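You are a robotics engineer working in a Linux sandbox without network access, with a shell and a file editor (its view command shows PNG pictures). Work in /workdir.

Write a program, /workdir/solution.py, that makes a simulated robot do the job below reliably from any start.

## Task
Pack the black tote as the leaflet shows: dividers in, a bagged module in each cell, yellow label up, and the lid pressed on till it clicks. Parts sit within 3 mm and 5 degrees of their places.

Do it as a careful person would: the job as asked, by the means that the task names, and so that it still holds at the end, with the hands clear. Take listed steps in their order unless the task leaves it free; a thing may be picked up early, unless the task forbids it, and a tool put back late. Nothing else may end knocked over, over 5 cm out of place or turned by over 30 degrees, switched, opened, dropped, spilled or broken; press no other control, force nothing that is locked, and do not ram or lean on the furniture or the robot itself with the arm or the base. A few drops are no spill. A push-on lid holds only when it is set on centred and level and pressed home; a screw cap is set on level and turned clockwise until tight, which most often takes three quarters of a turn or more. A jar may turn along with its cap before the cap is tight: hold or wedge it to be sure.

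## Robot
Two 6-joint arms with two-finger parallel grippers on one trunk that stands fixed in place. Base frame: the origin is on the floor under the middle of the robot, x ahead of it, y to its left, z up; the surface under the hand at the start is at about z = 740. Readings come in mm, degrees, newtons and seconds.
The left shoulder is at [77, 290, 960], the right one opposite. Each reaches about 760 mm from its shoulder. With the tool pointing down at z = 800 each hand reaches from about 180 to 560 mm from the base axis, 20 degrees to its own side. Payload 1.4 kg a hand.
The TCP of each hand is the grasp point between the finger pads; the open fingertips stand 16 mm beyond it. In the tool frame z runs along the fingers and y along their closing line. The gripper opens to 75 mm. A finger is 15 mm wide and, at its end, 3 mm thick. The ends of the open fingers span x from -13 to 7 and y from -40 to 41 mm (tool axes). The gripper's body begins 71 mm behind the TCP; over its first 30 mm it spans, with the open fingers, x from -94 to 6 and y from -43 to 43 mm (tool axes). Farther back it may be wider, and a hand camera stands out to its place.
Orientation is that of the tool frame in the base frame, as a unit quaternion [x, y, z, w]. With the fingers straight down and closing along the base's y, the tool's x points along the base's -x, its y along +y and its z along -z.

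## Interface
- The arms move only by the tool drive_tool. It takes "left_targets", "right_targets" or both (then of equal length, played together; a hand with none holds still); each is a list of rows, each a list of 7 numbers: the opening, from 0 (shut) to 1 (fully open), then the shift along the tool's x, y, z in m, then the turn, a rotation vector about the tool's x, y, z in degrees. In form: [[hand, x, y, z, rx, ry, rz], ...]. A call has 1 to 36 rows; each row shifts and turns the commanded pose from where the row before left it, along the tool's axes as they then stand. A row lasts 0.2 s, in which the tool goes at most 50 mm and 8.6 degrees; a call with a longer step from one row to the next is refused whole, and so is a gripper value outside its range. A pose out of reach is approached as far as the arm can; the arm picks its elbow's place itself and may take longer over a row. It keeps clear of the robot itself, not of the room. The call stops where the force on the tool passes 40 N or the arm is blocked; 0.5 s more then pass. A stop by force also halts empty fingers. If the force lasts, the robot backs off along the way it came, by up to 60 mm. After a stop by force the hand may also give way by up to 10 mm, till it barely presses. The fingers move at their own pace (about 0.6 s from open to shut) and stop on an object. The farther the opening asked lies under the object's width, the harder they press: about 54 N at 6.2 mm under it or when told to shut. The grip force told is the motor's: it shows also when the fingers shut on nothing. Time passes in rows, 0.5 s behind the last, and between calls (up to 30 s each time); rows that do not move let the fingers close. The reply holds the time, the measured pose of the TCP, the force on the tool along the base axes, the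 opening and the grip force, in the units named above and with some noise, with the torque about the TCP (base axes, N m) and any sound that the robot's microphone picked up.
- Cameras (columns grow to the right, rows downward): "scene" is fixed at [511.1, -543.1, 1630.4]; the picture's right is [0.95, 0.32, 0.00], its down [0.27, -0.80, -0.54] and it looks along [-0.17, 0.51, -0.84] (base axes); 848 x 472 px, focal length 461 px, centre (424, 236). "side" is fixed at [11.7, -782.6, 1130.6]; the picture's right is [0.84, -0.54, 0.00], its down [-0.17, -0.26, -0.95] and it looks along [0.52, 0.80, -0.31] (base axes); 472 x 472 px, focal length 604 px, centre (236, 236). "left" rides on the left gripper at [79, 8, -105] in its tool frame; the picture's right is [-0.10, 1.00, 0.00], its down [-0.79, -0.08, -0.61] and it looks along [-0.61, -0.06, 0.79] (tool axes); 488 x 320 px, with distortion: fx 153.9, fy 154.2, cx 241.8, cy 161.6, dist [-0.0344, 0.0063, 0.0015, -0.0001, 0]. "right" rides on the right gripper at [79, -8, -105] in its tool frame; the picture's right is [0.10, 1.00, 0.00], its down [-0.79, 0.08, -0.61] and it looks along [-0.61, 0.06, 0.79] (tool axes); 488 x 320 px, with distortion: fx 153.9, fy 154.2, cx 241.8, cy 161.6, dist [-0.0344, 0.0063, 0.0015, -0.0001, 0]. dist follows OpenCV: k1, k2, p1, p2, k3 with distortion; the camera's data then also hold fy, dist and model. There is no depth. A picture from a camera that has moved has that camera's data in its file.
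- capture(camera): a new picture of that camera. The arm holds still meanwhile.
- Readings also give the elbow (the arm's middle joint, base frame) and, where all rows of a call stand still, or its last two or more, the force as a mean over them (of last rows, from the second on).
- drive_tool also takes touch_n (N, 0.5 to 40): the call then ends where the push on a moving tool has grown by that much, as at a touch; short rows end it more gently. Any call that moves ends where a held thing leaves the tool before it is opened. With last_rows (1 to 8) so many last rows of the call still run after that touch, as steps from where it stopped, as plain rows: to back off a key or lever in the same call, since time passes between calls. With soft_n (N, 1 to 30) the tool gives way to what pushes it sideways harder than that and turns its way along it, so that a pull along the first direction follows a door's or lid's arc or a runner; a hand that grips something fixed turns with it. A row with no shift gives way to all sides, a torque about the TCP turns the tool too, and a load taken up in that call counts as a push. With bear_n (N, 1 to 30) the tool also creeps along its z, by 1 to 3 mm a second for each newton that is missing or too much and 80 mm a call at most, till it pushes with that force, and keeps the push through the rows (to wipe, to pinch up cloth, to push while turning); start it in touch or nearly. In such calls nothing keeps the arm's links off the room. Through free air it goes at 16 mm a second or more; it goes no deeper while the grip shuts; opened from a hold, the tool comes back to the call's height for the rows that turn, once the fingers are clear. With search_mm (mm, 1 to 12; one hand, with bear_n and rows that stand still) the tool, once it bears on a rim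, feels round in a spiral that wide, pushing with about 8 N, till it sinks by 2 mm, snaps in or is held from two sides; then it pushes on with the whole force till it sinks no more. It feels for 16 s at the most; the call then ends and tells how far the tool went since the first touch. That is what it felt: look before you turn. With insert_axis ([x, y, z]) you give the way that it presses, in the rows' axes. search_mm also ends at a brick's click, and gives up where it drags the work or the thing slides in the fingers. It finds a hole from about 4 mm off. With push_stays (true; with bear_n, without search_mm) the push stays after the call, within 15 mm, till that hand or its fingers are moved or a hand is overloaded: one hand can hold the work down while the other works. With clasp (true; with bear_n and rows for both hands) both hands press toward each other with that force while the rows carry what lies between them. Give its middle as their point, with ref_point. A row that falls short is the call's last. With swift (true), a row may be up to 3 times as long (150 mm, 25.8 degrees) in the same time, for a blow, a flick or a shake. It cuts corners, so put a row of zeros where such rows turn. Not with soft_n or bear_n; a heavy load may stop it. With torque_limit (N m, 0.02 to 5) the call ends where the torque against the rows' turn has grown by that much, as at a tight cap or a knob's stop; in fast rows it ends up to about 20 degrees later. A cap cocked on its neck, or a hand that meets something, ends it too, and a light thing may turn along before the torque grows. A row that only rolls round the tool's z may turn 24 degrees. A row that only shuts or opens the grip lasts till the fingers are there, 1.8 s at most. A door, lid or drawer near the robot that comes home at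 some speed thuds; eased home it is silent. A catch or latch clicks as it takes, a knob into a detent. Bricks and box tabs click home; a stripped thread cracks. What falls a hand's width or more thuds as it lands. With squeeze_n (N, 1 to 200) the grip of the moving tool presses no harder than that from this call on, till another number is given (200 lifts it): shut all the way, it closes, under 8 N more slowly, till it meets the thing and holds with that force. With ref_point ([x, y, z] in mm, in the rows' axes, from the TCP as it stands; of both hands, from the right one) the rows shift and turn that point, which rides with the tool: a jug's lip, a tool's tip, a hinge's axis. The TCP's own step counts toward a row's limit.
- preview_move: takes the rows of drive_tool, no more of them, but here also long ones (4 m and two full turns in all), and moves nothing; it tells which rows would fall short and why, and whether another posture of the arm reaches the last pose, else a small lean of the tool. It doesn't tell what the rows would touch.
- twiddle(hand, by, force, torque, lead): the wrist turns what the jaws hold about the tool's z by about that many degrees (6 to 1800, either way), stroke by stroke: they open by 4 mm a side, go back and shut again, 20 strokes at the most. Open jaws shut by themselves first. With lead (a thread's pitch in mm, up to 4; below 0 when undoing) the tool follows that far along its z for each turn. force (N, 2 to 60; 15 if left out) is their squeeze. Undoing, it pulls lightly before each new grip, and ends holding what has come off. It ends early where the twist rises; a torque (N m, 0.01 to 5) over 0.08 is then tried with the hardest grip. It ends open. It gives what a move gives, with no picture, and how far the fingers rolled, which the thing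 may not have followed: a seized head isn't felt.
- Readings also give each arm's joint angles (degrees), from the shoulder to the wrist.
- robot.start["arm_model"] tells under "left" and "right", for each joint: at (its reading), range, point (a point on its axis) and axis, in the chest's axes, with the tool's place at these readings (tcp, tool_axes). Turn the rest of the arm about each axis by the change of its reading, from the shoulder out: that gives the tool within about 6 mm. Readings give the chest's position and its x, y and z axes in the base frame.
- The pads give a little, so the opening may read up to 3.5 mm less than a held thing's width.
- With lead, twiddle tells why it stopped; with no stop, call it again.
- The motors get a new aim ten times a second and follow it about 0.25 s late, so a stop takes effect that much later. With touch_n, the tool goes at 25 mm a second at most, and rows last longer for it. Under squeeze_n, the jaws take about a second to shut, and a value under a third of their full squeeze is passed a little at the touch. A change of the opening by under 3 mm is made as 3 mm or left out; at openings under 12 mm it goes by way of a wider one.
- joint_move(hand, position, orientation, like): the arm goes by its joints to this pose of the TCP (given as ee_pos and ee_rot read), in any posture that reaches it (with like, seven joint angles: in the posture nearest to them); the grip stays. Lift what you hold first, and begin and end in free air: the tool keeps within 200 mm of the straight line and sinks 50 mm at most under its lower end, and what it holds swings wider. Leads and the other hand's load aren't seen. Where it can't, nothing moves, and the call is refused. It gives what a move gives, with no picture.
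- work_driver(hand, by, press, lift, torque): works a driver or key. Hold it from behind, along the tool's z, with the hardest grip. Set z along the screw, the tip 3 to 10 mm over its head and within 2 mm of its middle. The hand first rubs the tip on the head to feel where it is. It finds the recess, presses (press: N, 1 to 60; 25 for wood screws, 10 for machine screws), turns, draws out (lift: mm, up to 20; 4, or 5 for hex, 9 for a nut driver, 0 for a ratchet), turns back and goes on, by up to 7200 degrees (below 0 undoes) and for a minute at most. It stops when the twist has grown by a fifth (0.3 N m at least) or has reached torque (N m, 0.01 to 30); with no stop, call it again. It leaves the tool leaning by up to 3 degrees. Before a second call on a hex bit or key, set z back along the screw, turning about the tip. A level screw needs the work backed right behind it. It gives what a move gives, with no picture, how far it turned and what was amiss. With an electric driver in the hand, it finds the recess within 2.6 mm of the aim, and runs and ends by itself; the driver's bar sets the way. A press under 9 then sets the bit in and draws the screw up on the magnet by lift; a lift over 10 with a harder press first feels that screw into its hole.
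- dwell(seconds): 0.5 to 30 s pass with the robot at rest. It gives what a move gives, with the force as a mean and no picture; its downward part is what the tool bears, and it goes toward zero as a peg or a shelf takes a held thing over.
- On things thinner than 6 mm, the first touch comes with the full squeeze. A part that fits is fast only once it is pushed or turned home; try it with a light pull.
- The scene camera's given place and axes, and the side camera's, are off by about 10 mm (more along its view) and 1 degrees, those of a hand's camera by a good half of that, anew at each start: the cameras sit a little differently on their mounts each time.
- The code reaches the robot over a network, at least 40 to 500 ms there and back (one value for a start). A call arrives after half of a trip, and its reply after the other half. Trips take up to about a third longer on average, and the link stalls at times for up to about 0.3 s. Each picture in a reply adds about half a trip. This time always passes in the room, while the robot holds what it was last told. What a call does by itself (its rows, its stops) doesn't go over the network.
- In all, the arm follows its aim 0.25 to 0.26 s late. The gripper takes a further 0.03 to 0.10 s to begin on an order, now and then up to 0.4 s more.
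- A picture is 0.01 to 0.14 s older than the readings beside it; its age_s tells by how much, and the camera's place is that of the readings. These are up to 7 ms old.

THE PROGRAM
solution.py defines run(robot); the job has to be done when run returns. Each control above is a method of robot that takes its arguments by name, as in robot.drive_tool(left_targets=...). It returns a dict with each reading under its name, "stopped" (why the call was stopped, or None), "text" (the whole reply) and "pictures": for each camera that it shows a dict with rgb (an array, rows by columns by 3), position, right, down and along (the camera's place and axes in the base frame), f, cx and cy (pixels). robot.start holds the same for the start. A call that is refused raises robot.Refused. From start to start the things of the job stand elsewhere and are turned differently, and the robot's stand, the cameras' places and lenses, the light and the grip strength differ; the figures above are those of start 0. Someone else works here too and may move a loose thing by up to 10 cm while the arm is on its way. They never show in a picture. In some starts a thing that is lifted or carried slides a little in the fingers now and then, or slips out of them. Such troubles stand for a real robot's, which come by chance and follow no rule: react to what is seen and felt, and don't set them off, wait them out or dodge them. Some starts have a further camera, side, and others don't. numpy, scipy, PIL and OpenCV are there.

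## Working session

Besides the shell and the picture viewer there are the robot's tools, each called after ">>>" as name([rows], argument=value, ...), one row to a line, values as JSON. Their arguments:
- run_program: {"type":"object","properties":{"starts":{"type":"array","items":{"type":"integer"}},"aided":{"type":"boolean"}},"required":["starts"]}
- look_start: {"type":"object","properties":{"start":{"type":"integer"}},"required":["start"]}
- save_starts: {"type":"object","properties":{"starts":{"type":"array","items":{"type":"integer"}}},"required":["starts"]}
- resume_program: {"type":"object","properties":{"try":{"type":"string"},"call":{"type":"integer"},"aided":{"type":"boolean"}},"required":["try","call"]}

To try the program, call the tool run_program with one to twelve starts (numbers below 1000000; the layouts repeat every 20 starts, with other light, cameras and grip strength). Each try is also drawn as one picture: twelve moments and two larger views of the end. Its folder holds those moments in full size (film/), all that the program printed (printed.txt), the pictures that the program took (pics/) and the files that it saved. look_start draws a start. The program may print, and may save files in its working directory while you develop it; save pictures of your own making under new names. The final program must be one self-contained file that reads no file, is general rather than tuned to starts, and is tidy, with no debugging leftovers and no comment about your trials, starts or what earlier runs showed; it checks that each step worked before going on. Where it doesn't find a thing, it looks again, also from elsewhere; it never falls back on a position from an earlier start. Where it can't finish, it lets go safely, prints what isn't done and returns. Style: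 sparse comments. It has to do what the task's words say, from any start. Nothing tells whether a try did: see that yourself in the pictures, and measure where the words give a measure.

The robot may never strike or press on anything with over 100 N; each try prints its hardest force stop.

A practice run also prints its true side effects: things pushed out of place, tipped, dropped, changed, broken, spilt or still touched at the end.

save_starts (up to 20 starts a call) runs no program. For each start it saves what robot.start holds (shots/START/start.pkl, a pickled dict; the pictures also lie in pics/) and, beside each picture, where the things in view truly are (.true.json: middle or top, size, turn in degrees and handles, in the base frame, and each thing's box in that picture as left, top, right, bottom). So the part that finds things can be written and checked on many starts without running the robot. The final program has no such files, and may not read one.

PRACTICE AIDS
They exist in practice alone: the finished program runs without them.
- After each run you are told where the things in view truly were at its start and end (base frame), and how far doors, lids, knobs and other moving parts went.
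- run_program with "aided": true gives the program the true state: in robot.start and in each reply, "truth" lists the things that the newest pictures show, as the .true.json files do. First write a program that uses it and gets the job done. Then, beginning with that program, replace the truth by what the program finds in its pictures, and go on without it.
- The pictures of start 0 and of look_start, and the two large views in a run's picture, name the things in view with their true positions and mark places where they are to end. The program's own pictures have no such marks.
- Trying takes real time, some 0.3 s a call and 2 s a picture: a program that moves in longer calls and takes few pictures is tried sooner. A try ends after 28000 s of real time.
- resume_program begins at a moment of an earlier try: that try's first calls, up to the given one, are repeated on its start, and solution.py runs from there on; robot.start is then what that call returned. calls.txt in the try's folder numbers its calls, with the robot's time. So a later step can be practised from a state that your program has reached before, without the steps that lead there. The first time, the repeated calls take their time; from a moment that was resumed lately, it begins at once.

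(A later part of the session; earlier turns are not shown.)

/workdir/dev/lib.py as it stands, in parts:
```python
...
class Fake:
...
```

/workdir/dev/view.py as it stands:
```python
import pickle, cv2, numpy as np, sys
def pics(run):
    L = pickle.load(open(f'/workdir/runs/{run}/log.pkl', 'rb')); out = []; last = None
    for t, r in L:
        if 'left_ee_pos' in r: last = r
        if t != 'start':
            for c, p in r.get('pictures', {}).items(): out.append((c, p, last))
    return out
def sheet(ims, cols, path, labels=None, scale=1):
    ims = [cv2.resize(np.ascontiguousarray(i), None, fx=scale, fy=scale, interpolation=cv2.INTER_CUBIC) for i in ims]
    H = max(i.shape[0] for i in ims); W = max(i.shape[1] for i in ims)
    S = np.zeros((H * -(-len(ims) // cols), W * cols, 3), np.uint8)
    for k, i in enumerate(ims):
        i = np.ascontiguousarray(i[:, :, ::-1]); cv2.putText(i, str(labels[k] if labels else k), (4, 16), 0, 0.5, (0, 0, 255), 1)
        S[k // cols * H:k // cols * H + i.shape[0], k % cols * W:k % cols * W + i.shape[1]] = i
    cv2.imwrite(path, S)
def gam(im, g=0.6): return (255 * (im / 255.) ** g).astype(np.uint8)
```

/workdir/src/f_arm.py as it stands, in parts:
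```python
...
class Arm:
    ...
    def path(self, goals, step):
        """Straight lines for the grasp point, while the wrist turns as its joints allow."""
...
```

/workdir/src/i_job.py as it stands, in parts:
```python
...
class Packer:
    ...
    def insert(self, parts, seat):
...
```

```bash
cd /workdir && cat src/g_scene.py src/h_planning.py src/i_job.py
```

```text
# ---------------------------------------------------------------- what is where

STANDING, LEANING, GRIPPED = (1, 1, 0.2, 0.4, 0.1, 0.8), (1, 1, 0.2, 2.5, 0.1, 0.6), (2, 0.1, 2, 0.3, 2, 0.3)


class Part(Thing):
    """A thing to be packed, with the measures for gripping it."""

    def __init__(self, name, solids, height, thickness, depth, offsets, squeeze, **where):
        super().__init__(name, solids, **where)
        self.height, self.thickness, self.depth, self.offsets, self.squeeze = height, thickness, depth, offsets, squeeze


class Scene:
    def __init__(self, robot):
        self.belief = Belief()
        self.arms = [Arm(robot, hand, self.belief) for hand in SIDE]
        self.arms[0].other, self.arms[1].other = self.arms[::-1]
        self.nest = Thing('nest', NEST, leeway=np.zeros(6))
        self.tote = Thing('tote', TOTE, self.nest)
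        self.lid = Part('lid', LID, 37, 10, 20, (0,), 200)
        self.card_holder, self.bag_holder = Thing('divider holder', CARD_HOLDER), Thing('bag holder', BAG_HOLDER)
        self.short, *self.longs = [
            Part(name, solids, 52, 3, 18, (0, -28, 28, -45, 45, -62, 62), 200,
                 parent=self.card_holder, place=shift(0, y - 0.2, 6) @ turn(x=lean), leeway=LEANING)
            for name, solids, y, lean in [('short divider', SHORT_CARD, -54, 3.7)] + [('long divider', LONG_CARD, y, -3) for y in (-18, 18, 54)]]
        self.modules = [Part('module', MODULE, 58, 21, 17, (0,), 40, parent=self.bag_holder, place=shift(x, y, 5), leeway=STANDING)
                        for x in (-52, 52) for y in (-81, -27, 27, 81)]
        self.all = [self.nest, self.tote, self.lid, self.card_holder, self.short, *self.longs, self.bag_holder, *self.modules]
        # colour, height and radius of the patch by which each is found
        self.patch = {self.lid: ('blue', 12, 80), self.nest: ('black', 45, 75),
                      self.card_holder: ('card', 40, 65), self.bag_holder: ('bag', 45, 95)}

    @property
    def known(self):
        return [thing for thing in self.all if thing in self.belief.members]

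    def put(self, thing, parent, place, sigma):
        thing.parent, thing.place = parent, place
        self.belief.add(thing, sigma)

    def fit(self, views, fitted, others=None):
        fingers = [view.camera.parent.fingers for view in views]
        things = list(dict.fromkeys(fingers + fitted + (self.known if others is None else others)))
        return self.belief.fit([*zip(views, fingers), *itertools.product(views, fitted)], things)

    def read(self, views):
        """Corrects all known things by these pictures, except those that they do not bear out."""
        for thing in self.known:
            self.belief.fade(thing, 1.0, 0.15 * thing.leeway)
        saved = self.belief.save()
        found = self.fit(views, self.known)
        for part in [arm.held for arm in self.arms if arm.held]:
            unmoved, slid = self.belief.save(), self.slid(views, part)
            if np.abs(twist(inv(part.place) @ slid)).max() > 1.5:
                self.belief.restore(saved)
                self.put(part, part.parent, slid, GRIPPED)
                prior, again = self.belief.save(), self.fit(views, self.known)
                log('slid?', twist(inv(unmoved[1][unmoved[0].index(part)]) @ part.place), tuple(found[part]), tuple(again[part]))  # dev
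                if share(again[part]) > share(found[part]) + 0.03:
                    saved, found = prior, again
                else:
                    self.belief.restore(unmoved)
        sound = [thing for thing in self.known if share(found[thing]) > 0.3]
        if any(found[thing][0] > 5 for thing in self.known if thing not in sound):
            self.belief.restore(saved)
            found.update(self.fit(views, sound))
        return found

    def slid(self, views, part):
        """The place between the fingers that suits a held part best."""
        place, axes, guesses = part.place, part.parent.T[:3, :3], []
        steps = np.arange(-14, 14.1, 1)
        for angle in (0, -2, 2, -4, 4, -7, 7, -10, 10, -14, 14, -18, 18, -22, 22, -27, 27):
            part.place = turn(y=angle) @ place
            score, best = best_shift(views, part, self.known, corners(steps, (0,), steps) @ axes.T, 1.5)
            guesses.append((score - 0.001 * abs(angle), shift(*best @ axes) @ part.place))
        part.place = place
        return max(guesses, key=lambda guess: guess[0])[1]

    def search(self, view, base, yaws=np.arange(0, 360, 7.5)):
        """Finds a thing, with all that stands in it, anywhere in a picture."""
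        inside = [thing for thing in self.all if thing.parent is base]
        group = Thing('', base.solids + [solid for thing in inside for solid in moved(thing.solids, thing.place)], base)
        others = [thing for thing in self.known if thing is not base and thing not in inside]
        colour, height, radius = self.patch[base]
        steps, saved, guesses, outcomes = np.arange(-40, 41, 5), self.belief.save(), [], []
        for x, y, _ in patches(view, colour, TABLE + height, radius, others, 2):
            for yaw in yaws:
                base.place = shift(x, y, TABLE) @ turn(z=yaw)
                score, best = best_shift([view], group, [group, *others], corners(steps, steps, (0,)), 5)
                guesses.append((score, shift(*best) @ base.place))
            if max(guess[0] for guess in guesses) > 0.5:
                break
        for score, place in sorted(guesses, key=lambda guess: -guess[0])[:4]:
            self.put(base, None, place, [20, 20, 0, 0, 0, 6])
            found = self.fit([view], [group], others)[group]
            filled = overlap(view, group, [group], colour)[0]
            outcomes.append((filled * found[0] / (found[1] + 15), self.belief.save()))
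            self.belief.restore(saved)
        score, state = max(outcomes, key=lambda outcome: outcome[0], default=(0, None))
        log('search', base.name, score)  # dev
        self.belief.restore(state if score > 0.35 else saved)
        for thing in inside if score > 0.35 else ():
            self.belief.add(thing, 0.7 * thing.leeway)
        return score > 0.35


# ---------------------------------------------------------------- grasps

LEANS = np.array(sorted(np.arange(-40, 40.1, 0.25), key=abs))
TILTS = np.array([turn(x=angle) for angle in LEANS])
FLIPS = (np.eye(4), turn(z=180))


def grasp_pose(part, offset, pitch):
    """The tool in a part's frame. Pitch lowers the camera's side."""
    return shift(x=offset, z=part.height - part.depth + 16) @ turn(y=-pitch) @ DOWN


def leaned(arm, place, grasp, pivot=0.0, margin=1.5):
    """The tool's pose for a part at this place, and the least lean about the part's length that brings it in reach."""
    poses = place @ shift(z=pivot) @ TILTS @ shift(z=-pivot) @ grasp
    room = np.minimum(arm.margin(poses), margin)
    best = room.argmax()
    return poses[best], abs(LEANS[best]) if room[best] == margin else np.inf


@functools.lru_cache(64)
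def hand_points(gap):
    solids = finger_pair(gap) + CAMERA + [box((-94, 6), 50, (-101, -68), '')]
    return np.vstack([np.linspace(a, b, int(np.linalg.norm(b - a) / 3) + 2) for solid in solids for a, b in solid.ends])


def clearance(points, things):
    gaps = [points[:, 2].min() - TABLE]
    for thing in things:
        local = apply(inv(thing.T), points)
        gaps += [solid.distance(local).min() for solid in thing.solids if solid.opaque]
    return min(gaps)


# ---------------------------------------------------------------- the job

class Trouble(Exception):
    """Something that another try does not mend."""


def raised(T, z):
    return shift(z=z - T[2, 3]) @ T


class Packer:
    CLEAR = RIM + 18  # a part's underside while it is carried

    def __init__(self, robot):
        self.robot, self.scene = robot, Scene(robot)
        self.arms, self.watcher = self.scene.arms, None

    def park(self, arm):
        goal = shift(220, 400 * arm.side, 980) @ DOWN
        if np.linalg.norm(arm.T[:3, 3] - goal[:3, 3]) > 40:
            arm.go(goal)
        if arm is self.watcher:
            self.watcher = None

    def look(self, *arms):
        self.views = [arm.picture() for arm in arms if arm]
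        found = self.scene.read(self.views)
        trace(self, found)  # dev
        return found

    def survey(self):
        scene = self.scene
        for arm in self.arms:
            self.park(arm)
        for arm in self.arms[::-1]:
            arm.opening = 1.0
            arm.go(shift(330, 170 * arm.side, 1020) @ turn(y=-10) @ DOWN)
            if not arm.find_fingers(arm.picture()):
                raise Trouble('fingers')
            arm.grip(15)
            for x, y, pitch in ((330, 170, 10), (400, 250, 25)):
                if x > 330:
                    arm.go(shift(x, y * arm.side, 1010) @ turn(y=-pitch) @ DOWN)
                self.look(arm)
                for base in (scene.lid, scene.nest, scene.card_holder if arm.side > 0 else scene.bag_holder):
                    if base not in scene.known:
                        scene.search(self.views[0], base)
            self.park(arm)

    def watch(self, arm):
        """Stands a hand in front of the tote, with the tote at the side of its camera's view."""
        if self.watcher is arm:
            return
        spot, options = shift(*self.scene.tote.T[:2, 3], 875), []
        for bearing, distance, pitch in itertools.product((25, 35, 45), (270, 250), (15, 5, -5)):
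            eye = spot @ turn(z=-bearing * arm.side) @ shift(x=-distance)
            goal = eye @ turn(z=40 * arm.side) @ shift(x=100) @ turn(y=-pitch) @ DOWN
            options.append((min(arm.margin(goal), 8), -len(options), goal))
        arm.opening = 0.2
        arm.go(max(options)[2])
        log('watch', arm.hand, max(options)[:2])  # dev
        self.watcher = arm

    def walls(self):
        """The leaflet behind the tote and the rack beside the table."""
        leaflet = Solid(np.vstack([corners((110, 400), 330, (0,)), corners((205, 400), 330, (265,))]), '')
        return Thing(solids=[leaflet, box(500, (-700, -510), (0, 900), '')], place=shift(*self.scene.nest.T[:3, 3]))

    def room(self, T, gap, but):
        return clearance(apply(T, hand_points(gap)), [self.walls()] + [thing for thing in self.scene.known if thing is not but])

    def plan(self, parts, seat, lowest):
        """The part, arm, grasp and turn of the seat that need the least lean and touch nothing."""
        options, goal = [], self.scene.tote.T @ seat
        for arm, pitch, offset in itertools.product(self.arms, (-20, -10, 0, 10, 20, 28, 35), parts[0].offsets):
            grasp = grasp_pose(parts[0], offset, pitch)
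            ends = [(flip, *leaned(arm, raised(goal, max(RIB_TOP, goal[2, 3])) @ flip, grasp, 0, 3)) for flip in FLIPS]
            for part, first in itertools.product(parts, FLIPS):
                start, lean = leaned(arm, shift(z=10) @ part.T @ first, grasp, part.height / 2, 3)
                for last, end, tilt in ends:
                    swing = abs(twist(inv(start) @ end)[5])
                    cost = lean + 4 * tilt + 0.04 * abs(pitch - 10) + 0.02 * abs(offset) + 0.03 * max(swing - 100, 0)
                    cost += 0.5 * (part.T[1, 3] * arm.side < 0) + 0.2 * (start[1, 0] * arm.side < 0) + 0.3 * (arm is self.watcher)
                    if np.isfinite(cost):
                        options.append((cost + 0.001 * np.hypot(*(part.T - goal)[:2, 3]), part, arm, first @ grasp, last @ first, (pitch, offset, lean, tilt)))
        for cost, part, arm, grasp, flip, info in sorted(options, key=lambda option: option[0]):
            start = leaned(arm, part.T, grasp, part.height / 2)[0]
            end = leaned(arm, raised(goal, lowest) @ flip, grasp, 20)[0]
            if self.room(start, part.thickness + 21, part) > 2 and self.room(end, part.thickness + 5, part) > 1:
                log('plan', part.name, arm.hand, 'pitch,offset,lean,tilt', info)  # dev
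                return part, arm, grasp, seat @ flip
        raise Trouble(f'the {parts[0].name} is out of reach')

    def pick(self, arm, part, grasp):
        over = lambda z: leaned(arm, part.T @ shift(z=z), grasp, part.height - part.depth)[0]
        arm.opening = (part.thickness + 21) / 75
        arm.go(raised(over(50), max(over(50)[2, 3], RIM + 45)))
        for z, step in ((part.depth + 8, 15), (0, 8)):
            found = self.look(arm)
            log('at part', tuple(found[part]), part.T[:3, 3])  # dev
            if share(found[part]) < 0.4:
                raise Trouble('not seen')
            arm.go(over(z), step=step)
        arm.settle(over(0), 1.0)
        arm.grip(0, squeeze_n=part.squeeze)
        log('gripped', arm.gap, arm.reply[arm.hand + '_finger_force'], arm.force, twist(inv(arm.T) @ over(0)))  # dev
        if abs(arm.gap - part.thickness + 0.7) > 1.5:
            raise Trouble('missed')
        slip = twist(grasp @ inv(arm.T) @ part.T) * [1, 0, 1, 0, 1, 0]
        part.leeway, arm.held = np.array(GRIPPED), part
        self.scene.put(part, arm, inv(grasp) @ pose(slip[:3], slip[3:]), GRIPPED)
        out = part.T @ shift(z=20)
        self.carry(arm, out, raised(out, self.CLEAR), step=20)

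    def aim(self, arm, place, pivot=0):
        return leaned(arm, place, inv(arm.held.place), pivot)[0]

    def carry(self, arm, *places, step=30):
        stop = arm.go(*[self.aim(arm, place) for place in places], step=step)
        if stop or abs(arm.gap - arm.held.thickness + 0.7) > 1.5:
            raise Trouble(f'carry {stop} {arm.gap}')

    def check(self, arm, seat):
        part = arm.held
        found = self.look(arm, self.watcher)
        log('held', tuple(found[part]), tuple(found[self.scene.tote]), 'off', twist(inv(self.scene.tote.T @ seat) @ part.T))  # dev
        if share(found[part]) < 0.4 or share(found[self.scene.tote]) < 0.3:
            raise Trouble('not seen in hand')

    def steer(self, arm, seat, z):
        """The tool's pose with the held part straight above its seat."""
        return self.aim(arm, raised(self.scene.tote.T @ seat, z), max(0, CARD_TOP - z) / 2)

    def centre(self, arm, seat, within=0.6, tries=5):
        for _ in range(tries):
            goal = self.steer(arm, seat, arm.held.T[2, 3])
            miss = twist(inv(arm.held.T) @ goal @ arm.held.place)
            if np.hypot(*miss[:2]) + abs(miss[5]) + 0.3 * np.abs(miss[3:5]).sum() < 1.5 * within or arm.go(goal):
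                break

    def lower(self, arm, seat, z, stride=6, push=7):
        """Lowers the held part step by step, steering it. Tells whether it got there."""
        part, behind = arm.held, 0.0
        while part.T[2, 3] > z + 1.2:
            before = part.T[2, 3]
            aim = max(before - stride, z - 0.5)
            stop = arm.go(self.steer(arm, seat, aim), step=stride)
            behind = max(0.0, behind + part.T[2, 3] - aim)
            log('  low', twist(inv(self.scene.tote.T @ seat) @ part.T), arm.force, behind)  # dev
            if stop or arm.force[2] > push and behind > 8 or behind > 35:
                arm.go(shift(z=behind - 6) @ arm.T)
                return False
        return True

    def insert(self, parts, seat):
        scene = self.scene
        part, arm, grasp, seat = self.plan(parts, seat, FLOOR + (27 if parts[0] in scene.modules else 2))
        if self.watcher is arm:
            self.park(arm)
        if self.watcher is None:
            self.park(arm.other)
        self.pick(arm, part, grasp)
        self.watch(arm.other)
        self.carry(arm, raised(scene.tote.T @ seat, self.CLEAR))
        self.check(arm, seat)
        self.lower(arm, seat, RIM + 4, 8)
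        self.centre(arm, seat)
        self.check(arm, seat)
        self.centre(arm, seat)
        if not self.lower(arm, seat, CARD_TOP - 12):
            self.check(arm, seat)
            raise Trouble('blocked')
        self.check(arm, seat)
        gap = part.thickness + (4 if part in scene.modules else 8)
        end = next(z for z in np.arange(FLOOR, RIM) if self.room(self.steer(arm, seat, z), gap, part) > 1.5)
        down = self.lower(arm, seat, end)
        self.centre(arm, seat, 0.8, 3)
        log('release', down, end, twist(inv(scene.tote.T @ seat) @ part.T), arm.force)  # dev
        arm.grip(gap)
        grasp, arm.held = inv(part.place), None
        part.leeway = np.array([0.7, 0.7, 0.2, 0.4, 0.2, 0.5])
        held = part.T
        scene.put(part, scene.tote, seat, [2, 2, 2, 1.5, 1, 1.5])
        arm.go(leaned(arm, shift(z=25) @ held, grasp, part.height)[0], step=12)
        arm.opening = 0.6
        arm.go(leaned(arm, raised(held, RIM - 15), grasp, part.height)[0], step=20)
        found = self.look(arm, self.watcher)
        log('PLACED', part.name, tuple(found[part]), twist(inv(seat) @ part.place))  # dev
        parts.remove(part)

    def close(self):
        scene, lid = self.scene, self.scene.lid
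        for arm in self.arms:
            self.park(arm)
        part, arm, grasp, seat = self.plan([lid], shift(z=62), RIM - 9)
        self.pick(arm, lid, grasp)
        self.carry(arm, raised(scene.tote.T @ seat, self.CLEAR))
        self.watch(arm.other)
        self.check(arm, seat)
        self.lower(arm, seat, RIM + 5, 6)
        self.centre(arm, seat, 0.3)
        self.check(arm, seat)
        self.centre(arm, seat, 0.3)
        self.lower(arm, seat, RIM - 12, 4)
        self.check(arm, seat)
        for _ in range(10):
            stop = arm.go(shift(z=-10) @ arm.T, step=5)
            log('press', stop, twist(inv(scene.tote.T @ seat) @ lid.T), arm.force)  # dev
            if stop or arm.force[2] > 32 or 'click' in arm.reply['text']:
                break
        self.check(arm, seat)
        arm.grip(30)
        arm.held = None
        scene.put(lid, scene.tote, inv(scene.tote.T) @ lid.T, [1, 1, 2, 1, 1, 1])
        for _ in range(3):
            arm.go(shift(z=40) @ arm.T)
        found = self.look(arm, self.watcher)
        log('LID', tuple(found[lid]), twist(inv(seat) @ lid.place))  # dev
        for arm in self.arms:
            self.park(arm)

    def pack(self):
        scene = self.scene
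        self.survey()
        along = turn(z=180 if scene.tote.T[1, 0] < 0 else 0) @ shift(z=FLOOR - TABLE)
        self.insert([scene.short], along @ turn(z=90))
        longs, modules = list(scene.longs), list(scene.modules)
        for y in (-31, 0, 31):
            self.insert(longs, along @ shift(y=y))
        for x, y in itertools.product((43.8, -43.8), (-45.8, -15.5, 15.5, 45.8)):
            self.insert(modules, along @ shift(x, y))
        self.close()
```

```bash
cd /workdir && cat build.sh dev/lib.py dev/rec.py dev/m_try.py dev/show.py dev/err.py dev/truth.py && ls runs runs/010_start7 && df -h . | tail -1
```

```text
#!/bin/bash
cd /workdir; cat src/*.py > solution.py
if [ -n "$1" ]; then cat dev/rec.py "$@" >> solution.py; fi
python3 -c "import solution"
import sys, pickle, glob
sys.path.insert(0, '/workdir/dev')
import numpy as np
np.set_printoptions(precision=2, suppress=True, linewidth=200)
for _f in sorted(glob.glob('/workdir/src/*.py')):
    exec(compile(open(_f).read(), _f, 'exec'))
from view import pics, sheet, gam
from truth import truth, start
def cam_pose(p): 
    R = np.array([p['right'], p['down'], p['along']]).T; u, _, v = np.linalg.svd(R)
    return pose(p['position'], u @ v)
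def read_pose(r, h): return pose(r[h + '_ee_pos'], Rotation.from_quat(r[h + '_ee_rot']).as_matrix())
def draw(view, things, S=3, allthings=None, crop=None, g=0.6, wire=False):
    im = cv2.resize(gam(view.rgb.clip(0, 255), g), None, fx=S, fy=S, interpolation=cv2.INTER_CUBIC)
    px = lambda uv: tuple(int(round(((x + .5) * S - .5) * 8)) for x in uv)
    cs, _ = cv2.findContours(cv2.resize((view.hidden[False] > 0).astype(np.uint8), None, fx=S, fy=S, interpolation=cv2.INTER_NEAREST), cv2.RETR_LIST, cv2.CHAIN_APPROX_SIMPLE)
    cv2.drawContours(im, cs, -1, (255, 128, 0), 1)
    for t in things:
        if wire:
            for s in t.solids:
                for a, b in s.ends:
                    L = apply(inv(view.T) @ t.T, np.linspace(a, b, 12))
                    L = L[L[:, 2] > 5]
                    uv = view.pixels(L).clip(-2000, 2000)
                    for u, v in zip(uv, uv[1:]): cv2.line(im, px(u), px(v), (255, 0, 255), 1, cv2.LINE_AA, 3)
        else:
            P, N, C = outline(view, t, allthings or things)
            U = view.project(apply(t.T, P)); o, w = find_edges(view, t, U, N, C, 2)
            for uv, ok in zip(U, (w > 0.3) & (abs(o) < 1.2)): cv2.circle(im, px(uv), 3 * S, (0, 255, 255) if ok else (255, 0, 0), -1, cv2.LINE_AA, 3)
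    if crop: im = im[crop[1] * S:crop[3] * S, crop[0] * S:crop[2] * S]
    return im

def log(*a): print(*[round(x, 2) if isinstance(x, float) else x for x in a])
class Fake:
    def __init__(s, run):
        s.L = pickle.load(open(f'/workdir/runs/{run}/log.pkl', 'rb')); s.start = s.L[0][1]
    def capture(s, camera): return s.now
    def shots(s, sc):
        for t, r in s.L[1:]:
            if 'left_ee_pos' in r:
                for a in sc.arms: a.note(r)
            elif r.get('pictures'):
                s.now = r; yield [a for a in sc.arms if a.hand in r['pictures']][0]

def find_run(key): return sorted(glob.glob(f'/workdir/runs/{key}*'))[0].split('/')[-1]
def restore(F, t):
    """scene, arm, view and things of a traced look"""
    sc = Scene(F); arm = [x for x in sc.arms if x.hand == t['hand']][0]
    last = [r for n, r in F.L[:t['call']] if 'left_ee_pos' in r][-1]
    for x in sc.arms:
        x.note(last); x.camera.place, x.offsets.place, x.sag.place = t['arms'][x.hand]
    F.now = F.L[t['call']][1]; arm.picture()
    for k, T, c, f in t['things']:
        th = sc.all[k]; a = [x for x in sc.arms if x.hand == c]
        if a: sc.put(th, a[0], inv(a[0].T) @ T, GRIPPED); a[0].held = th
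        else: sc.put(th, None, T, th.leeway)
    return sc, arm, arm.picture()


class Recorder:
    def __init__(self, robot):
        self.robot, self.start, self.Refused = robot, robot.start, robot.Refused
        self.log = [('start', robot.start)]

    def __getattr__(self, name):
        def call(**kw):
            reply = getattr(self.robot, name)(**kw)
            self.log.append(((name, kw), reply))
            if name != 'capture':
                extra = [l for l in reply['text'].split('\n') if not l.startswith(('t:', 'left', 'right', 'chest', 'stops so far'))]
                if extra: log('   TEXT', len(self.log) - 1, ' | '.join(extra)[:300])
            return reply
        return call

    def save(self):
        import pickle
        pickle.dump(self.log, open('log.pkl', 'wb'))
        pickle.dump(TRACE, open('trace.pkl', 'wb'))
        open('log.txt', 'w').write('\n'.join(LINES) + '\n')


LINES, TRACE = [], []


def log(*a):
    f = lambda x: '[' + ' '.join('%.1f' % v for v in x) + ']' if isinstance(x, np.ndarray) else '%.2f' % x if isinstance(x, (float, np.floating)) else '(' + ','.join(f(v) for v in x) + ')' if isinstance(x, tuple) else str(x)
    LINES.append('p%d ' % (len(TRACE) - 1) + ' '.join(f(x) for x in a))


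def trace(job, found):
    sc = job.scene
    for k, view in enumerate(job.views):
        arm = view.camera.parent
        TRACE.append(dict(call=len(job.robot.log) - len(job.views) + k, hand=arm.hand,
                          arms={a.hand: (a.camera.place, a.offsets.place, a.sag.place) for a in sc.arms},
                          things=[(sc.all.index(t), t.T, getattr(t.parent, 'hand', None), tuple(map(int, found[t]))) for t in sc.known]))


def run(robot):
    robot = Recorder(robot)
    job = Packer(robot)
    try:
        job.pack()
    except Exception as e:
        import traceback
        print(repr(e)[:200]); log(traceback.format_exc()[-900:])
        job.look(*job.arms); robot.capture(camera='scene')
    robot.save()
"""show.py run out.png idx [idx...] [-w] [-s S] [-c x0,y0,x1,y1] [-n cols] [-r]: overlays of traced looks"""
import sys; sys.path.insert(0, '/workdir/dev')
from lib import *
import argparse
ap = argparse.ArgumentParser(); ap.add_argument('run'); ap.add_argument('out'); ap.add_argument('idx', type=int, nargs='+')
ap.add_argument('-w', action='store_true'); ap.add_argument('-r', action='store_true'); ap.add_argument('-s', type=int, default=2); ap.add_argument('-c'); ap.add_argument('-n', type=int, default=2)
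a = ap.parse_args()
run = glob.glob(f'/workdir/runs/{a.run}*')[0].split('/')[-1]
F = Fake(run); TR = pickle.load(open(f'/workdir/runs/{run}/trace.pkl', 'rb'))
ims = []
for i in a.idx:
    sc, arm, v = restore(F, TR[i]); things = sc.known
    crop = a.c and [int(x) for x in a.c.split(',')]
    ims.append(draw(v, [] if a.r else things + [arm.fingers], a.s, crop=crop, wire=a.w))
sheet(ims, a.n, a.out, a.idx)
"""err.py run [from to]: estimate minus truth of the held part and the tote at each look (aided runs)"""
import sys; sys.path.insert(0,'/workdir/dev')
from lib import *
run = glob.glob(f'/workdir/runs/{sys.argv[1]}*')[0].split('/')[-1]
F = Fake(run); TR = pickle.load(open(f'/workdir/runs/{run}/trace.pkl','rb'))
lo, hi = (int(sys.argv[2]), int(sys.argv[3])) if len(sys.argv) > 2 else (0, len(TR))
def name(k): return {1:('black tote',37),2:('lid',18.5),4:('short divider',26)}.get(k, ('long divider',26) if 4<k<8 else ('bagged module',29) if k>8 else None)
def err(k,T,tr):
    n,h = name(k); c = apply(T,[0,0,h]); cand=[x for x in tr if n in x['name'] and 'holder' not in x['name']]
    if not cand: return None
    x=min(cand,key=lambda x:np.linalg.norm(x['centre']-c))
    return '%s d=%s yaw %.0f tilt est %.0f true %d'%(n[:6], (c-x['centre']).round(1), (yaw_of(T)-x['yaw']+90)%180-90, np.degrees(np.arccos(min(1,T[2,2]))), x.get('tilt',0))
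for i in range(lo,min(hi+1,len(TR))):
    t=TR[i]; tr=F.L[t['call']][1].get('truth',[])
    out=[]
    for k,T,c,f in t['things']:
        if c: out.append('HELD %s %s'%(err(k,T,tr),f))
    for k,T,c,f in t['things']:
        if k==1 and out: out.append(str(err(k,T,tr))[6:30])
    if out: print(i,t['hand'][0],' | '.join(out))
import json, glob, pickle, numpy as np
def truth(i):
    T = []
    for f in sorted(glob.glob(f'/workdir/shots/{i}/pics/*.true.json')):
        for t in json.load(open(f))['things']:
            if not any(u['name'] == t['name'] and u['centre'] == t['centre'] for u in T): T.append(t)
    return T
def start(i): return pickle.load(open(f'/workdir/shots/{i}/start.pkl', 'rb'))
runs:
002_start0
003_start17
004_start1
005_start11
005_start27
005_start7
006_start12
006_start17
006_start19
006_start5
007_start7
008_start7
009_start7
010_start7

runs/010_start7:
calls.txt
film
film.png
log.pkl
log.txt
pics
printed.txt
solution.py
trace.pkl
/dev/vda        252G  2.0G   80G   3% /
```

```bash
cd /workdir && tail -150 runs/010_start7/log.txt | cut -c1-200
```

```text
p29   low [-0.4 0.9 49.8 0.1 -0.1 0.1] [3.0 -3.1 0.8] 3.34
p29   low [1.0 -0.7 43.1 -0.0 -0.2 -0.1] [0.5 -0.5 1.2] 2.56
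p29   low [0.6 -0.6 39.5 -0.0 -0.2 0.0] [-1.5 0.6 0.7] 2.61
p31 held (54,57) (132,218) off [-0.6 -0.0 39.5 -0.0 -0.3 -0.1]
p31   low [-1.0 -0.5 33.2 -0.5 0.1 -0.0] [-5.7 3.7 0.1] 0.00
p31   low [1.1 0.1 26.3 0.0 -0.2 0.0] [3.3 -2.7 1.3] 0.00
p31   low [1.3 -0.8 20.1 0.1 -0.2 -0.2] [-5.5 3.2 0.0] 0.00
p31   low [-0.3 0.3 17.0 0.1 -0.0 -0.1] [1.2 -1.0 -0.2] 2.91
p31   low [-0.7 -0.5 9.2 -0.3 0.2 -0.0] [-0.6 1.0 0.2] 1.17
p31   low [-0.6 -0.1 2.7 -0.2 0.1 0.2] [-0.6 -0.3 0.1] 0.62
p31   low [-0.1 -0.4 1.5 -0.2 0.0 0.1] [-3.3 2.6 0.1] 2.61
p31   low [1.0 -0.3 1.8 0.2 -0.3 -0.0] [3.9 -2.8 1.8] 4.96
p31   low [0.1 0.2 1.4 0.1 -0.2 0.0] [-0.7 0.8 2.4] 6.86
p31   low [0.4 -0.5 1.1 -0.0 0.0 0.0] [-3.5 3.0 3.1] 8.44
p31 release True 747.00 [0.4 -0.5 1.1 -0.0 0.0 0.0] [-3.5 3.0 3.1]
p33 PLACED long divider (30,36) [0.1 -1.0 0.4 0.5 0.1 -0.1]
p33 plan long divider left pitch,offset,lean,tilt (10,-28,0.00,0.00)
p34 at part (72,82) [451.4 270.5 745.8]
p35 at part (32,46) [451.6 270.3 745.8]
p35 gripped 2.00 51.00 [0.3 0.0 0.9] [0.8 0.1 -1.1 0.2 -0.3 -0.1]
p35 slid? [0.3 -0.0 -1.3 0.0 0.8 0.0] (63,69) (66,73)
p37 held (63,69) (122,209) off [0.8 -0.2 85.7 0.9 0.0 -0.8]
p37   low [-0.2 0.3 77.9 0.0 0.4 -0.0] [-1.9 2.1 -0.3] 0.18
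p37   low [0.9 0.4 72.4 0.1 0.0 -0.0] [0.4 -1.3 0.3] 2.66
p37   low [0.5 0.1 67.4 0.1 0.0 -0.0] [0.9 -0.4 -0.1] 2.61
p37 slid? [0.1 -0.0 -1.7 0.0 0.8 0.0] (56,67) (58,68)
p39 held (56,67) (108,210) off [0.9 -0.9 67.1 0.2 0.2 -0.1]
p39   low [-0.1 -0.8 59.8 -0.4 0.1 -0.2] [-1.6 1.4 0.7] 0.14
p39   low [0.4 -0.4 53.0 -0.1 -0.0 0.0] [2.4 -3.6 0.8] 0.00
p39   low [0.1 0.4 49.1 0.0 -0.1 0.1] [0.2 -1.0 0.7] 2.13
p39   low [0.5 0.1 43.2 0.1 -0.2 0.1] [2.1 -2.2 0.2] 2.16
p39   low [-1.4 0.2 38.7 0.0 0.2 0.1] [1.1 -1.0 0.7] 1.32
p39 slid? [0.7 -0.0 -0.3 0.0 -1.0 -0.0] (55,58) (53,58)
p41 held (55,58) (134,231) off [-1.6 -0.2 39.2 0.1 0.2 0.0]
p41   low [0.1 -0.9 34.2 -0.1 0.1 -0.0] [0.1 -0.4 1.1] 0.98
p41   low [-0.9 -0.2 26.8 -0.2 0.3 0.1] [-3.1 2.6 0.3] 0.00
p41   low [-0.6 -0.1 20.4 -0.2 0.0 0.2] [-2.3 2.0 -0.1] 0.00
p41   low [1.6 -0.8 15.5 -0.1 -0.2 -0.1] [1.7 -3.3 -0.5] 1.10
p41   low [0.2 0.2 9.7 -0.0 -0.3 0.2] [-0.7 -0.8 1.2] 1.31
p41   low [-0.0 -0.7 3.3 -0.2 -0.2 -0.2] [-0.3 -0.1 1.2] 0.92
p41   low [-0.1 -0.7 1.8 -0.1 0.1 -0.0] [-0.4 0.9 2.4] 3.19
p41   low [-0.3 -0.4 1.6 -0.1 0.1 -0.0] [-1.6 1.0 2.6] 5.25
p41   low [0.3 -0.6 1.3 -0.0 -0.0 0.0] [0.5 -0.5 5.3] 7.05
p41   low [0.2 -0.3 1.3 -0.0 -0.0 0.0] [-1.2 0.7 4.1] 8.85
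p41   low [-0.2 0.1 1.1 -0.0 -0.0 0.0] [-0.4 1.2 5.6] 10.45
p41 release True 747.00 [-0.2 0.1 1.1 -0.0 -0.0 0.0] [-0.4 1.2 5.6]
p43 PLACED long divider (33,33) [0.1 -0.9 0.7 0.4 0.2 -0.1]
p43 plan module right pitch,offset,lean,tilt (20,0,0.00,0.00)
p44 at part (48,49) [330.6 -247.7 745.0]
p45 at part (84,86) [331.0 -247.5 745.0]
p45 gripped 20.30 39.00 [-1.2 0.4 0.5] [-0.0 -0.6 -1.6 0.1 0.1 0.4]
p45 watch left (8,0)
p45 slid? [2.8 0.0 0.5 -0.0 -1.7 0.0] (53,76) (48,79)
p47 held (53,76) (158,217) off [-0.6 2.6 87.1 2.4 0.3 -0.5]
p47   low [-1.5 -1.1 77.1 1.5 0.1 0.2] [1.6 0.9 0.6] 0.00
p47   low [-0.9 -0.5 69.0 1.1 -0.0 0.1] [-1.5 -1.7 -0.6] 0.00
p47 slid? [2.3 -0.0 -3.0 0.0 -7.1 0.0] (58,79) (34,70)
p49 held (58,79) (162,219) off [-0.4 -0.8 68.7 1.1 0.1 0.2]
p49   low [0.2 0.8 63.9 0.8 -0.0 -0.2] [4.6 4.1 0.1] 2.14
p49   low [0.3 0.2 58.0 0.2 -0.0 -0.2] [-0.3 -0.2 -1.0] 2.24
p49   low [-0.4 0.4 51.4 0.1 0.2 0.2] [1.3 -0.1 1.5] 1.70
p49   low [-0.0 -0.5 44.7 -0.1 -0.0 0.1] [1.0 1.2 -0.1] 0.93
p49   low [-0.0 0.2 39.8 -0.1 -0.0 0.1] [-4.5 -2.1 0.4] 1.24
p49 slid? [12.3 0.0 0.1 0.0 -27.2 0.1] (37,61) (15,47)
p51 held (37,61) (175,226) off [-0.3 0.3 39.0 -0.0 -0.0 0.3]
p51   low [-1.0 0.8 30.9 0.1 0.2 0.1] [-5.0 -4.0 -0.8] 0.00
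p51 release True 777.00 [-0.1 -0.2 31.7 0.0 0.1 -0.0] [2.5 1.8 0.3]
p53 PLACED module (63,76) [-0.2 0.5 1.4 -0.1 0.0 -0.0]
p53 plan module right pitch,offset,lean,tilt (20,0,0.00,0.00)
p54 at part (48,48) [381.6 -275.3 745.0]
p55 at part (54,55) [381.7 -275.2 745.0]
p55 gripped 20.30 38.70 [3.4 -0.6 0.8] [0.8 -0.0 -1.0 0.1 0.1 0.1]
p55 slid? [0.7 -0.0 -0.6 0.0 -1.5 -0.0] (57,77) (51,72)
p57 held (57,77) (120,213) off [3.1 1.7 83.1 0.5 -1.5 -0.7]
p57   low [-3.1 -1.7 72.8 -0.2 -0.0 0.7] [-1.0 0.3 0.5] 0.00
p57   low [-1.0 -0.8 65.5 -0.4 0.0 0.3] [3.1 2.6 -0.5] 0.00
p57 slid? [2.5 -0.0 -1.8 0.0 -3.7 -0.0] (59,86) (44,82)
p59 held (59,86) (109,223) off [0.2 -0.8 65.3 -0.0 0.1 0.3]
p59   low [-1.2 2.6 66.2 0.5 0.4 -0.1] [-0.3 1.2 -0.3] 7.23
p59   low [1.8 0.8 57.6 -0.1 -0.3 -0.4] [5.9 3.8 0.5] 4.55
p59   low [1.0 -0.4 51.5 -0.0 -0.3 0.1] [0.3 1.2 -0.5] 4.46
p59   low [-2.0 0.1 47.9 0.2 0.2 0.1] [4.4 3.7 -1.0] 6.90
p59   low [0.8 -0.1 40.2 -0.0 0.0 -0.1] [3.8 2.7 -0.2] 5.18
p59 slid? [2.5 0.0 0.8 -0.1 -1.3 0.0] (41,65) (41,65)
p61 held (41,65) (161,239) off [1.6 0.9 39.7 0.0 0.1 -0.1]
p61   low [-0.4 0.3 35.4 0.1 0.2 -0.1] [-0.1 -0.8 0.4] 1.72
p61   low [1.4 -0.6 29.4 -0.2 -0.1 -0.0] [1.2 1.8 0.5] 1.78
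p61   low [0.1 -0.0 23.9 -0.0 0.0 -0.1] [-0.2 -0.2 0.4] 2.29
p61   low [-0.1 -0.2 17.1 -0.1 -0.1 0.0] [-1.3 -1.0 0.4] 1.47
p61 release True 765.00 [-0.1 -0.2 17.1 -0.1 -0.1 0.0] [-1.3 -1.0 0.4]
p63 PLACED module (55,87) [0.3 1.4 0.9 -0.7 0.1 0.4]
p63 plan module right pitch,offset,lean,tilt (10,0,0.00,0.00)
p64 at part (54,55) [426.0 -306.1 745.0]
p65 at part (51,52) [426.0 -306.2 745.0]
p65 gripped 20.30 38.90 [1.1 0.5 0.8] [-0.7 0.3 0.4 0.0 -0.1 -0.1]
p65 slid? [0.8 -0.0 -1.0 0.1 -1.6 -0.0] (64,78) (63,79)
p67 held (64,78) (109,212) off [4.4 4.7 85.7 1.4 -0.6 -0.3]
p67   low [-0.6 -0.0 78.8 0.2 -0.3 0.0] [-3.2 -2.8 -0.5] 1.07
p67   low [-1.5 -0.3 70.6 -0.0 0.1 0.1] [-1.0 -1.0 0.0] 0.90
p67   low [0.7 -0.3 65.7 -0.3 -0.2 -0.1] [2.9 3.9 0.8] 0.00
p67 slid? [3.2 -0.0 -2.1 0.1 -4.0 -0.0] (69,88) (55,93)
p69 held (69,88) (120,221) off [-0.3 -0.6 61.1 0.2 -0.1 0.1]
p69   low [-1.5 0.4 59.5 0.4 0.0 0.2] [0.9 0.9 0.2] 4.44
p69   low [1.1 0.3 54.2 -0.1 -0.2 0.0] [-4.2 -2.2 -2.1] 5.10
p69   low [-0.1 1.1 49.8 0.0 0.2 0.0] [2.2 1.7 0.4] 6.75
p69   low [0.6 -0.1 43.0 -0.1 0.0 0.1] [2.7 1.4 0.1] 5.92
p69   low [0.2 -0.2 41.4 -0.1 0.0 0.1] [-1.9 -1.9 -0.3] 7.84
p69   low [-1.6 0.0 37.4 0.2 0.2 -0.1] [4.2 3.9 0.9] 5.78
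p69 slid? [0.3 0.0 -3.9 -0.0 1.9 -0.0] (20,58) (26,58)
p71 held (26,58) (142,234) off [1.6 2.1 31.8 0.1 2.0 -0.3]
p71   low [1.0 0.8 26.8 -0.2 0.4 -0.3] [-0.4 -0.5 -0.4] 0.94
p71   low [-0.3 0.5 23.2 0.4 -0.1 0.1] [-2.2 -2.3 1.0] 3.34
p71   low [-0.5 0.1 16.3 -0.0 -0.2 0.2] [4.2 4.0 0.3] 2.52
p71   low [1.2 -0.4 11.9 -0.1 -0.3 0.1] [1.6 0.9 1.3] 2.95
p71 release True 759.00 [0.4 -0.8 12.2 -0.1 -0.2 -0.1] [4.4 3.8 1.2]
p73 PLACED module (70,89) [-0.5 0.1 1.0 -0.1 0.0 -0.1]
p73 plan module right pitch,offset,lean,tilt (10,0,0.00,0.00)
p74 at part (49,50) [469.6 -337.6 745.0]
p75 at part (50,53) [469.6 -337.6 745.0]
p75 gripped 20.30 39.10 [1.0 -0.1 2.3] [-2.1 -1.4 -1.8 0.1 -0.4 -0.2]
p75 slid? [2.3 -0.0 -2.0 0.1 -3.9 0.0] (60,84) (54,86)
p77 held (60,84) (99,195) off [7.8 3.1 83.6 0.9 -0.8 0.2]
p77   low [2.5 0.7 80.6 0.5 -0.9 0.2] [2.6 0.7 1.5] 5.02
p77   low [-1.0 0.6 76.2 0.2 0.0 -0.1] [1.0 -0.3 1.4] 8.59
p77   low [-0.9 0.8 76.3 0.2 0.0 -0.2] [0.0 -0.6 1.0] 16.69
p77   low [-0.9 0.8 76.2 0.2 0.0 -0.2] [0.3 0.5 1.2] 24.59
p77   low [-0.9 0.8 76.2 0.2 0.0 -0.2] [0.3 -0.3 0.4] 32.59
p77   low [-1.1 1.0 76.1 0.3 0.1 -0.2] [0.4 -0.6 0.9] 40.50
p77 slid? [0.9 -0.0 -1.3 0.1 -1.9 -0.0] (68,86) (70,90)
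p79 held (68,86) (96,196) off [7.3 3.0 91.1 0.2 -1.7 -0.5]
p79   low [6.2 1.8 91.5 0.1 -1.7 -0.5] [2.2 -0.1 -3.1] 6.00
p79   low [6.2 1.8 91.5 0.1 -1.7 -0.5] [2.3 0.4 -3.7] 12.00
p79   low [6.2 1.8 91.5 0.1 -1.7 -0.5] [2.7 -1.1 -2.6] 18.00
p79   low [6.2 1.8 91.5 0.1 -1.7 -0.5] [1.9 -0.5 -3.3] 24.00
p79   low [6.2 1.8 91.5 0.1 -1.7 -0.5] [2.2 0.0 -3.4] 30.00
p79   low [6.2 1.8 91.5 0.1 -1.7 -0.5] [2.1 -0.2 -3.9] 36.00
p79 slid? [0.9 -0.0 -1.5 0.1 -1.5 -0.0] (67,86) (71,90)
p81 held (67,86) (77,196) off [7.2 3.1 91.4 0.3 -1.8 -0.6]
p81 Traceback (most recent call last):
  File "solution.py", line 1092, in run
    job.pack()
    ~~~~~~~~^^
  File "solution.py", line 1045, in pack
    self.insert(modules, along @ shift(x, y))
    ~~~~~~~~~~~^^^^^^^^^^^^^^^^^^^^^^^^^^^^^^
  File "solution.py", line 986, in insert
    raise Trouble('blocked')
<run_path>.Trouble: blocked

p81 slid? [1.0 -0.0 -1.1 0.0 -1.8 -0.0] (67,85) (70,91)
```

```bash
cd /workdir && python3 - <<'E'
import sys; sys.path.insert(0,'dev')
from lib import *
F=Fake('010_start7')
for n,r in F.L[-40:]:
    if n[0]!='capture' and 'text' in r and 'reach' in r['text']:
        print(r['text']); print(r.keys()); break
E
python3 dev/show.py 010 tmp/a.png 68 69 70 71 -s 2 -n 2
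```

```text
t: 460.3
left_ee_pos: [279.9, 125.0, 871.8]
left_ee_rot: [-0.12, 0.985, 0.017, 0.121]
left_force: [-1.2, 0.2, 0.4]
left_wrist_torque: [-0.1, 0.0, 0.01]
left_finger_gap: 15.2
left_finger_force: 0.1
left_joint angles: [38.2, 5.1, 0.0, 123.5, 42.9, 101.2, 51.3]
left_elbow: [94.0, 272.9, 1223.0]
right_ee_pos: [388.0, 19.3, 880.3]
right_ee_rot: [0.709, -0.701, -0.053, -0.047]
right_force: [2.6, 0.7, 1.5]
right_wrist_torque: [0.05, 0.04, -0.02]
right_finger_gap: 20.3
right_finger_force: 38.4
right_joint angles: [45.9, 47.3, 0.0, 59.8, 67.6, 83.9, -44.5]
right_elbow: [208.9, -146.2, 1139.0]
right hand out of reach, approached as far as the arm can: row 2 (row 2: the arm would meet the other arm; short by 4.0 mm and 0.0 degrees)
right joints allow a turn about the tool's z of: [140.0, 0.0]
chest position: [0.0, -0.1, 960.0]
chest axes: [[1.0, 0.0, 0.0], [0.0, 1.0, 0.0], [0.0, 0.0, 1.0]]
dict_keys(['stopped', 'text', 't', 'left_ee_pos', 'left_ee_rot', 'left_force', 'left_wrist_torque', 'left_finger_gap', 'left_finger_force', 'left_joint angles', 'left_elbow', 'right_ee_pos', 'right_ee_rot', 'right_force', 'right_wrist_torque', 'right_finger_gap', 'right_finger_force', 'right_joint angles', 'right_elbow', 'right hand out of reach, approached as far as the arm can', "right joints allow a turn about the tool's z of", 'chest position', 'chest axes', 'truth', 'pictures'])
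```

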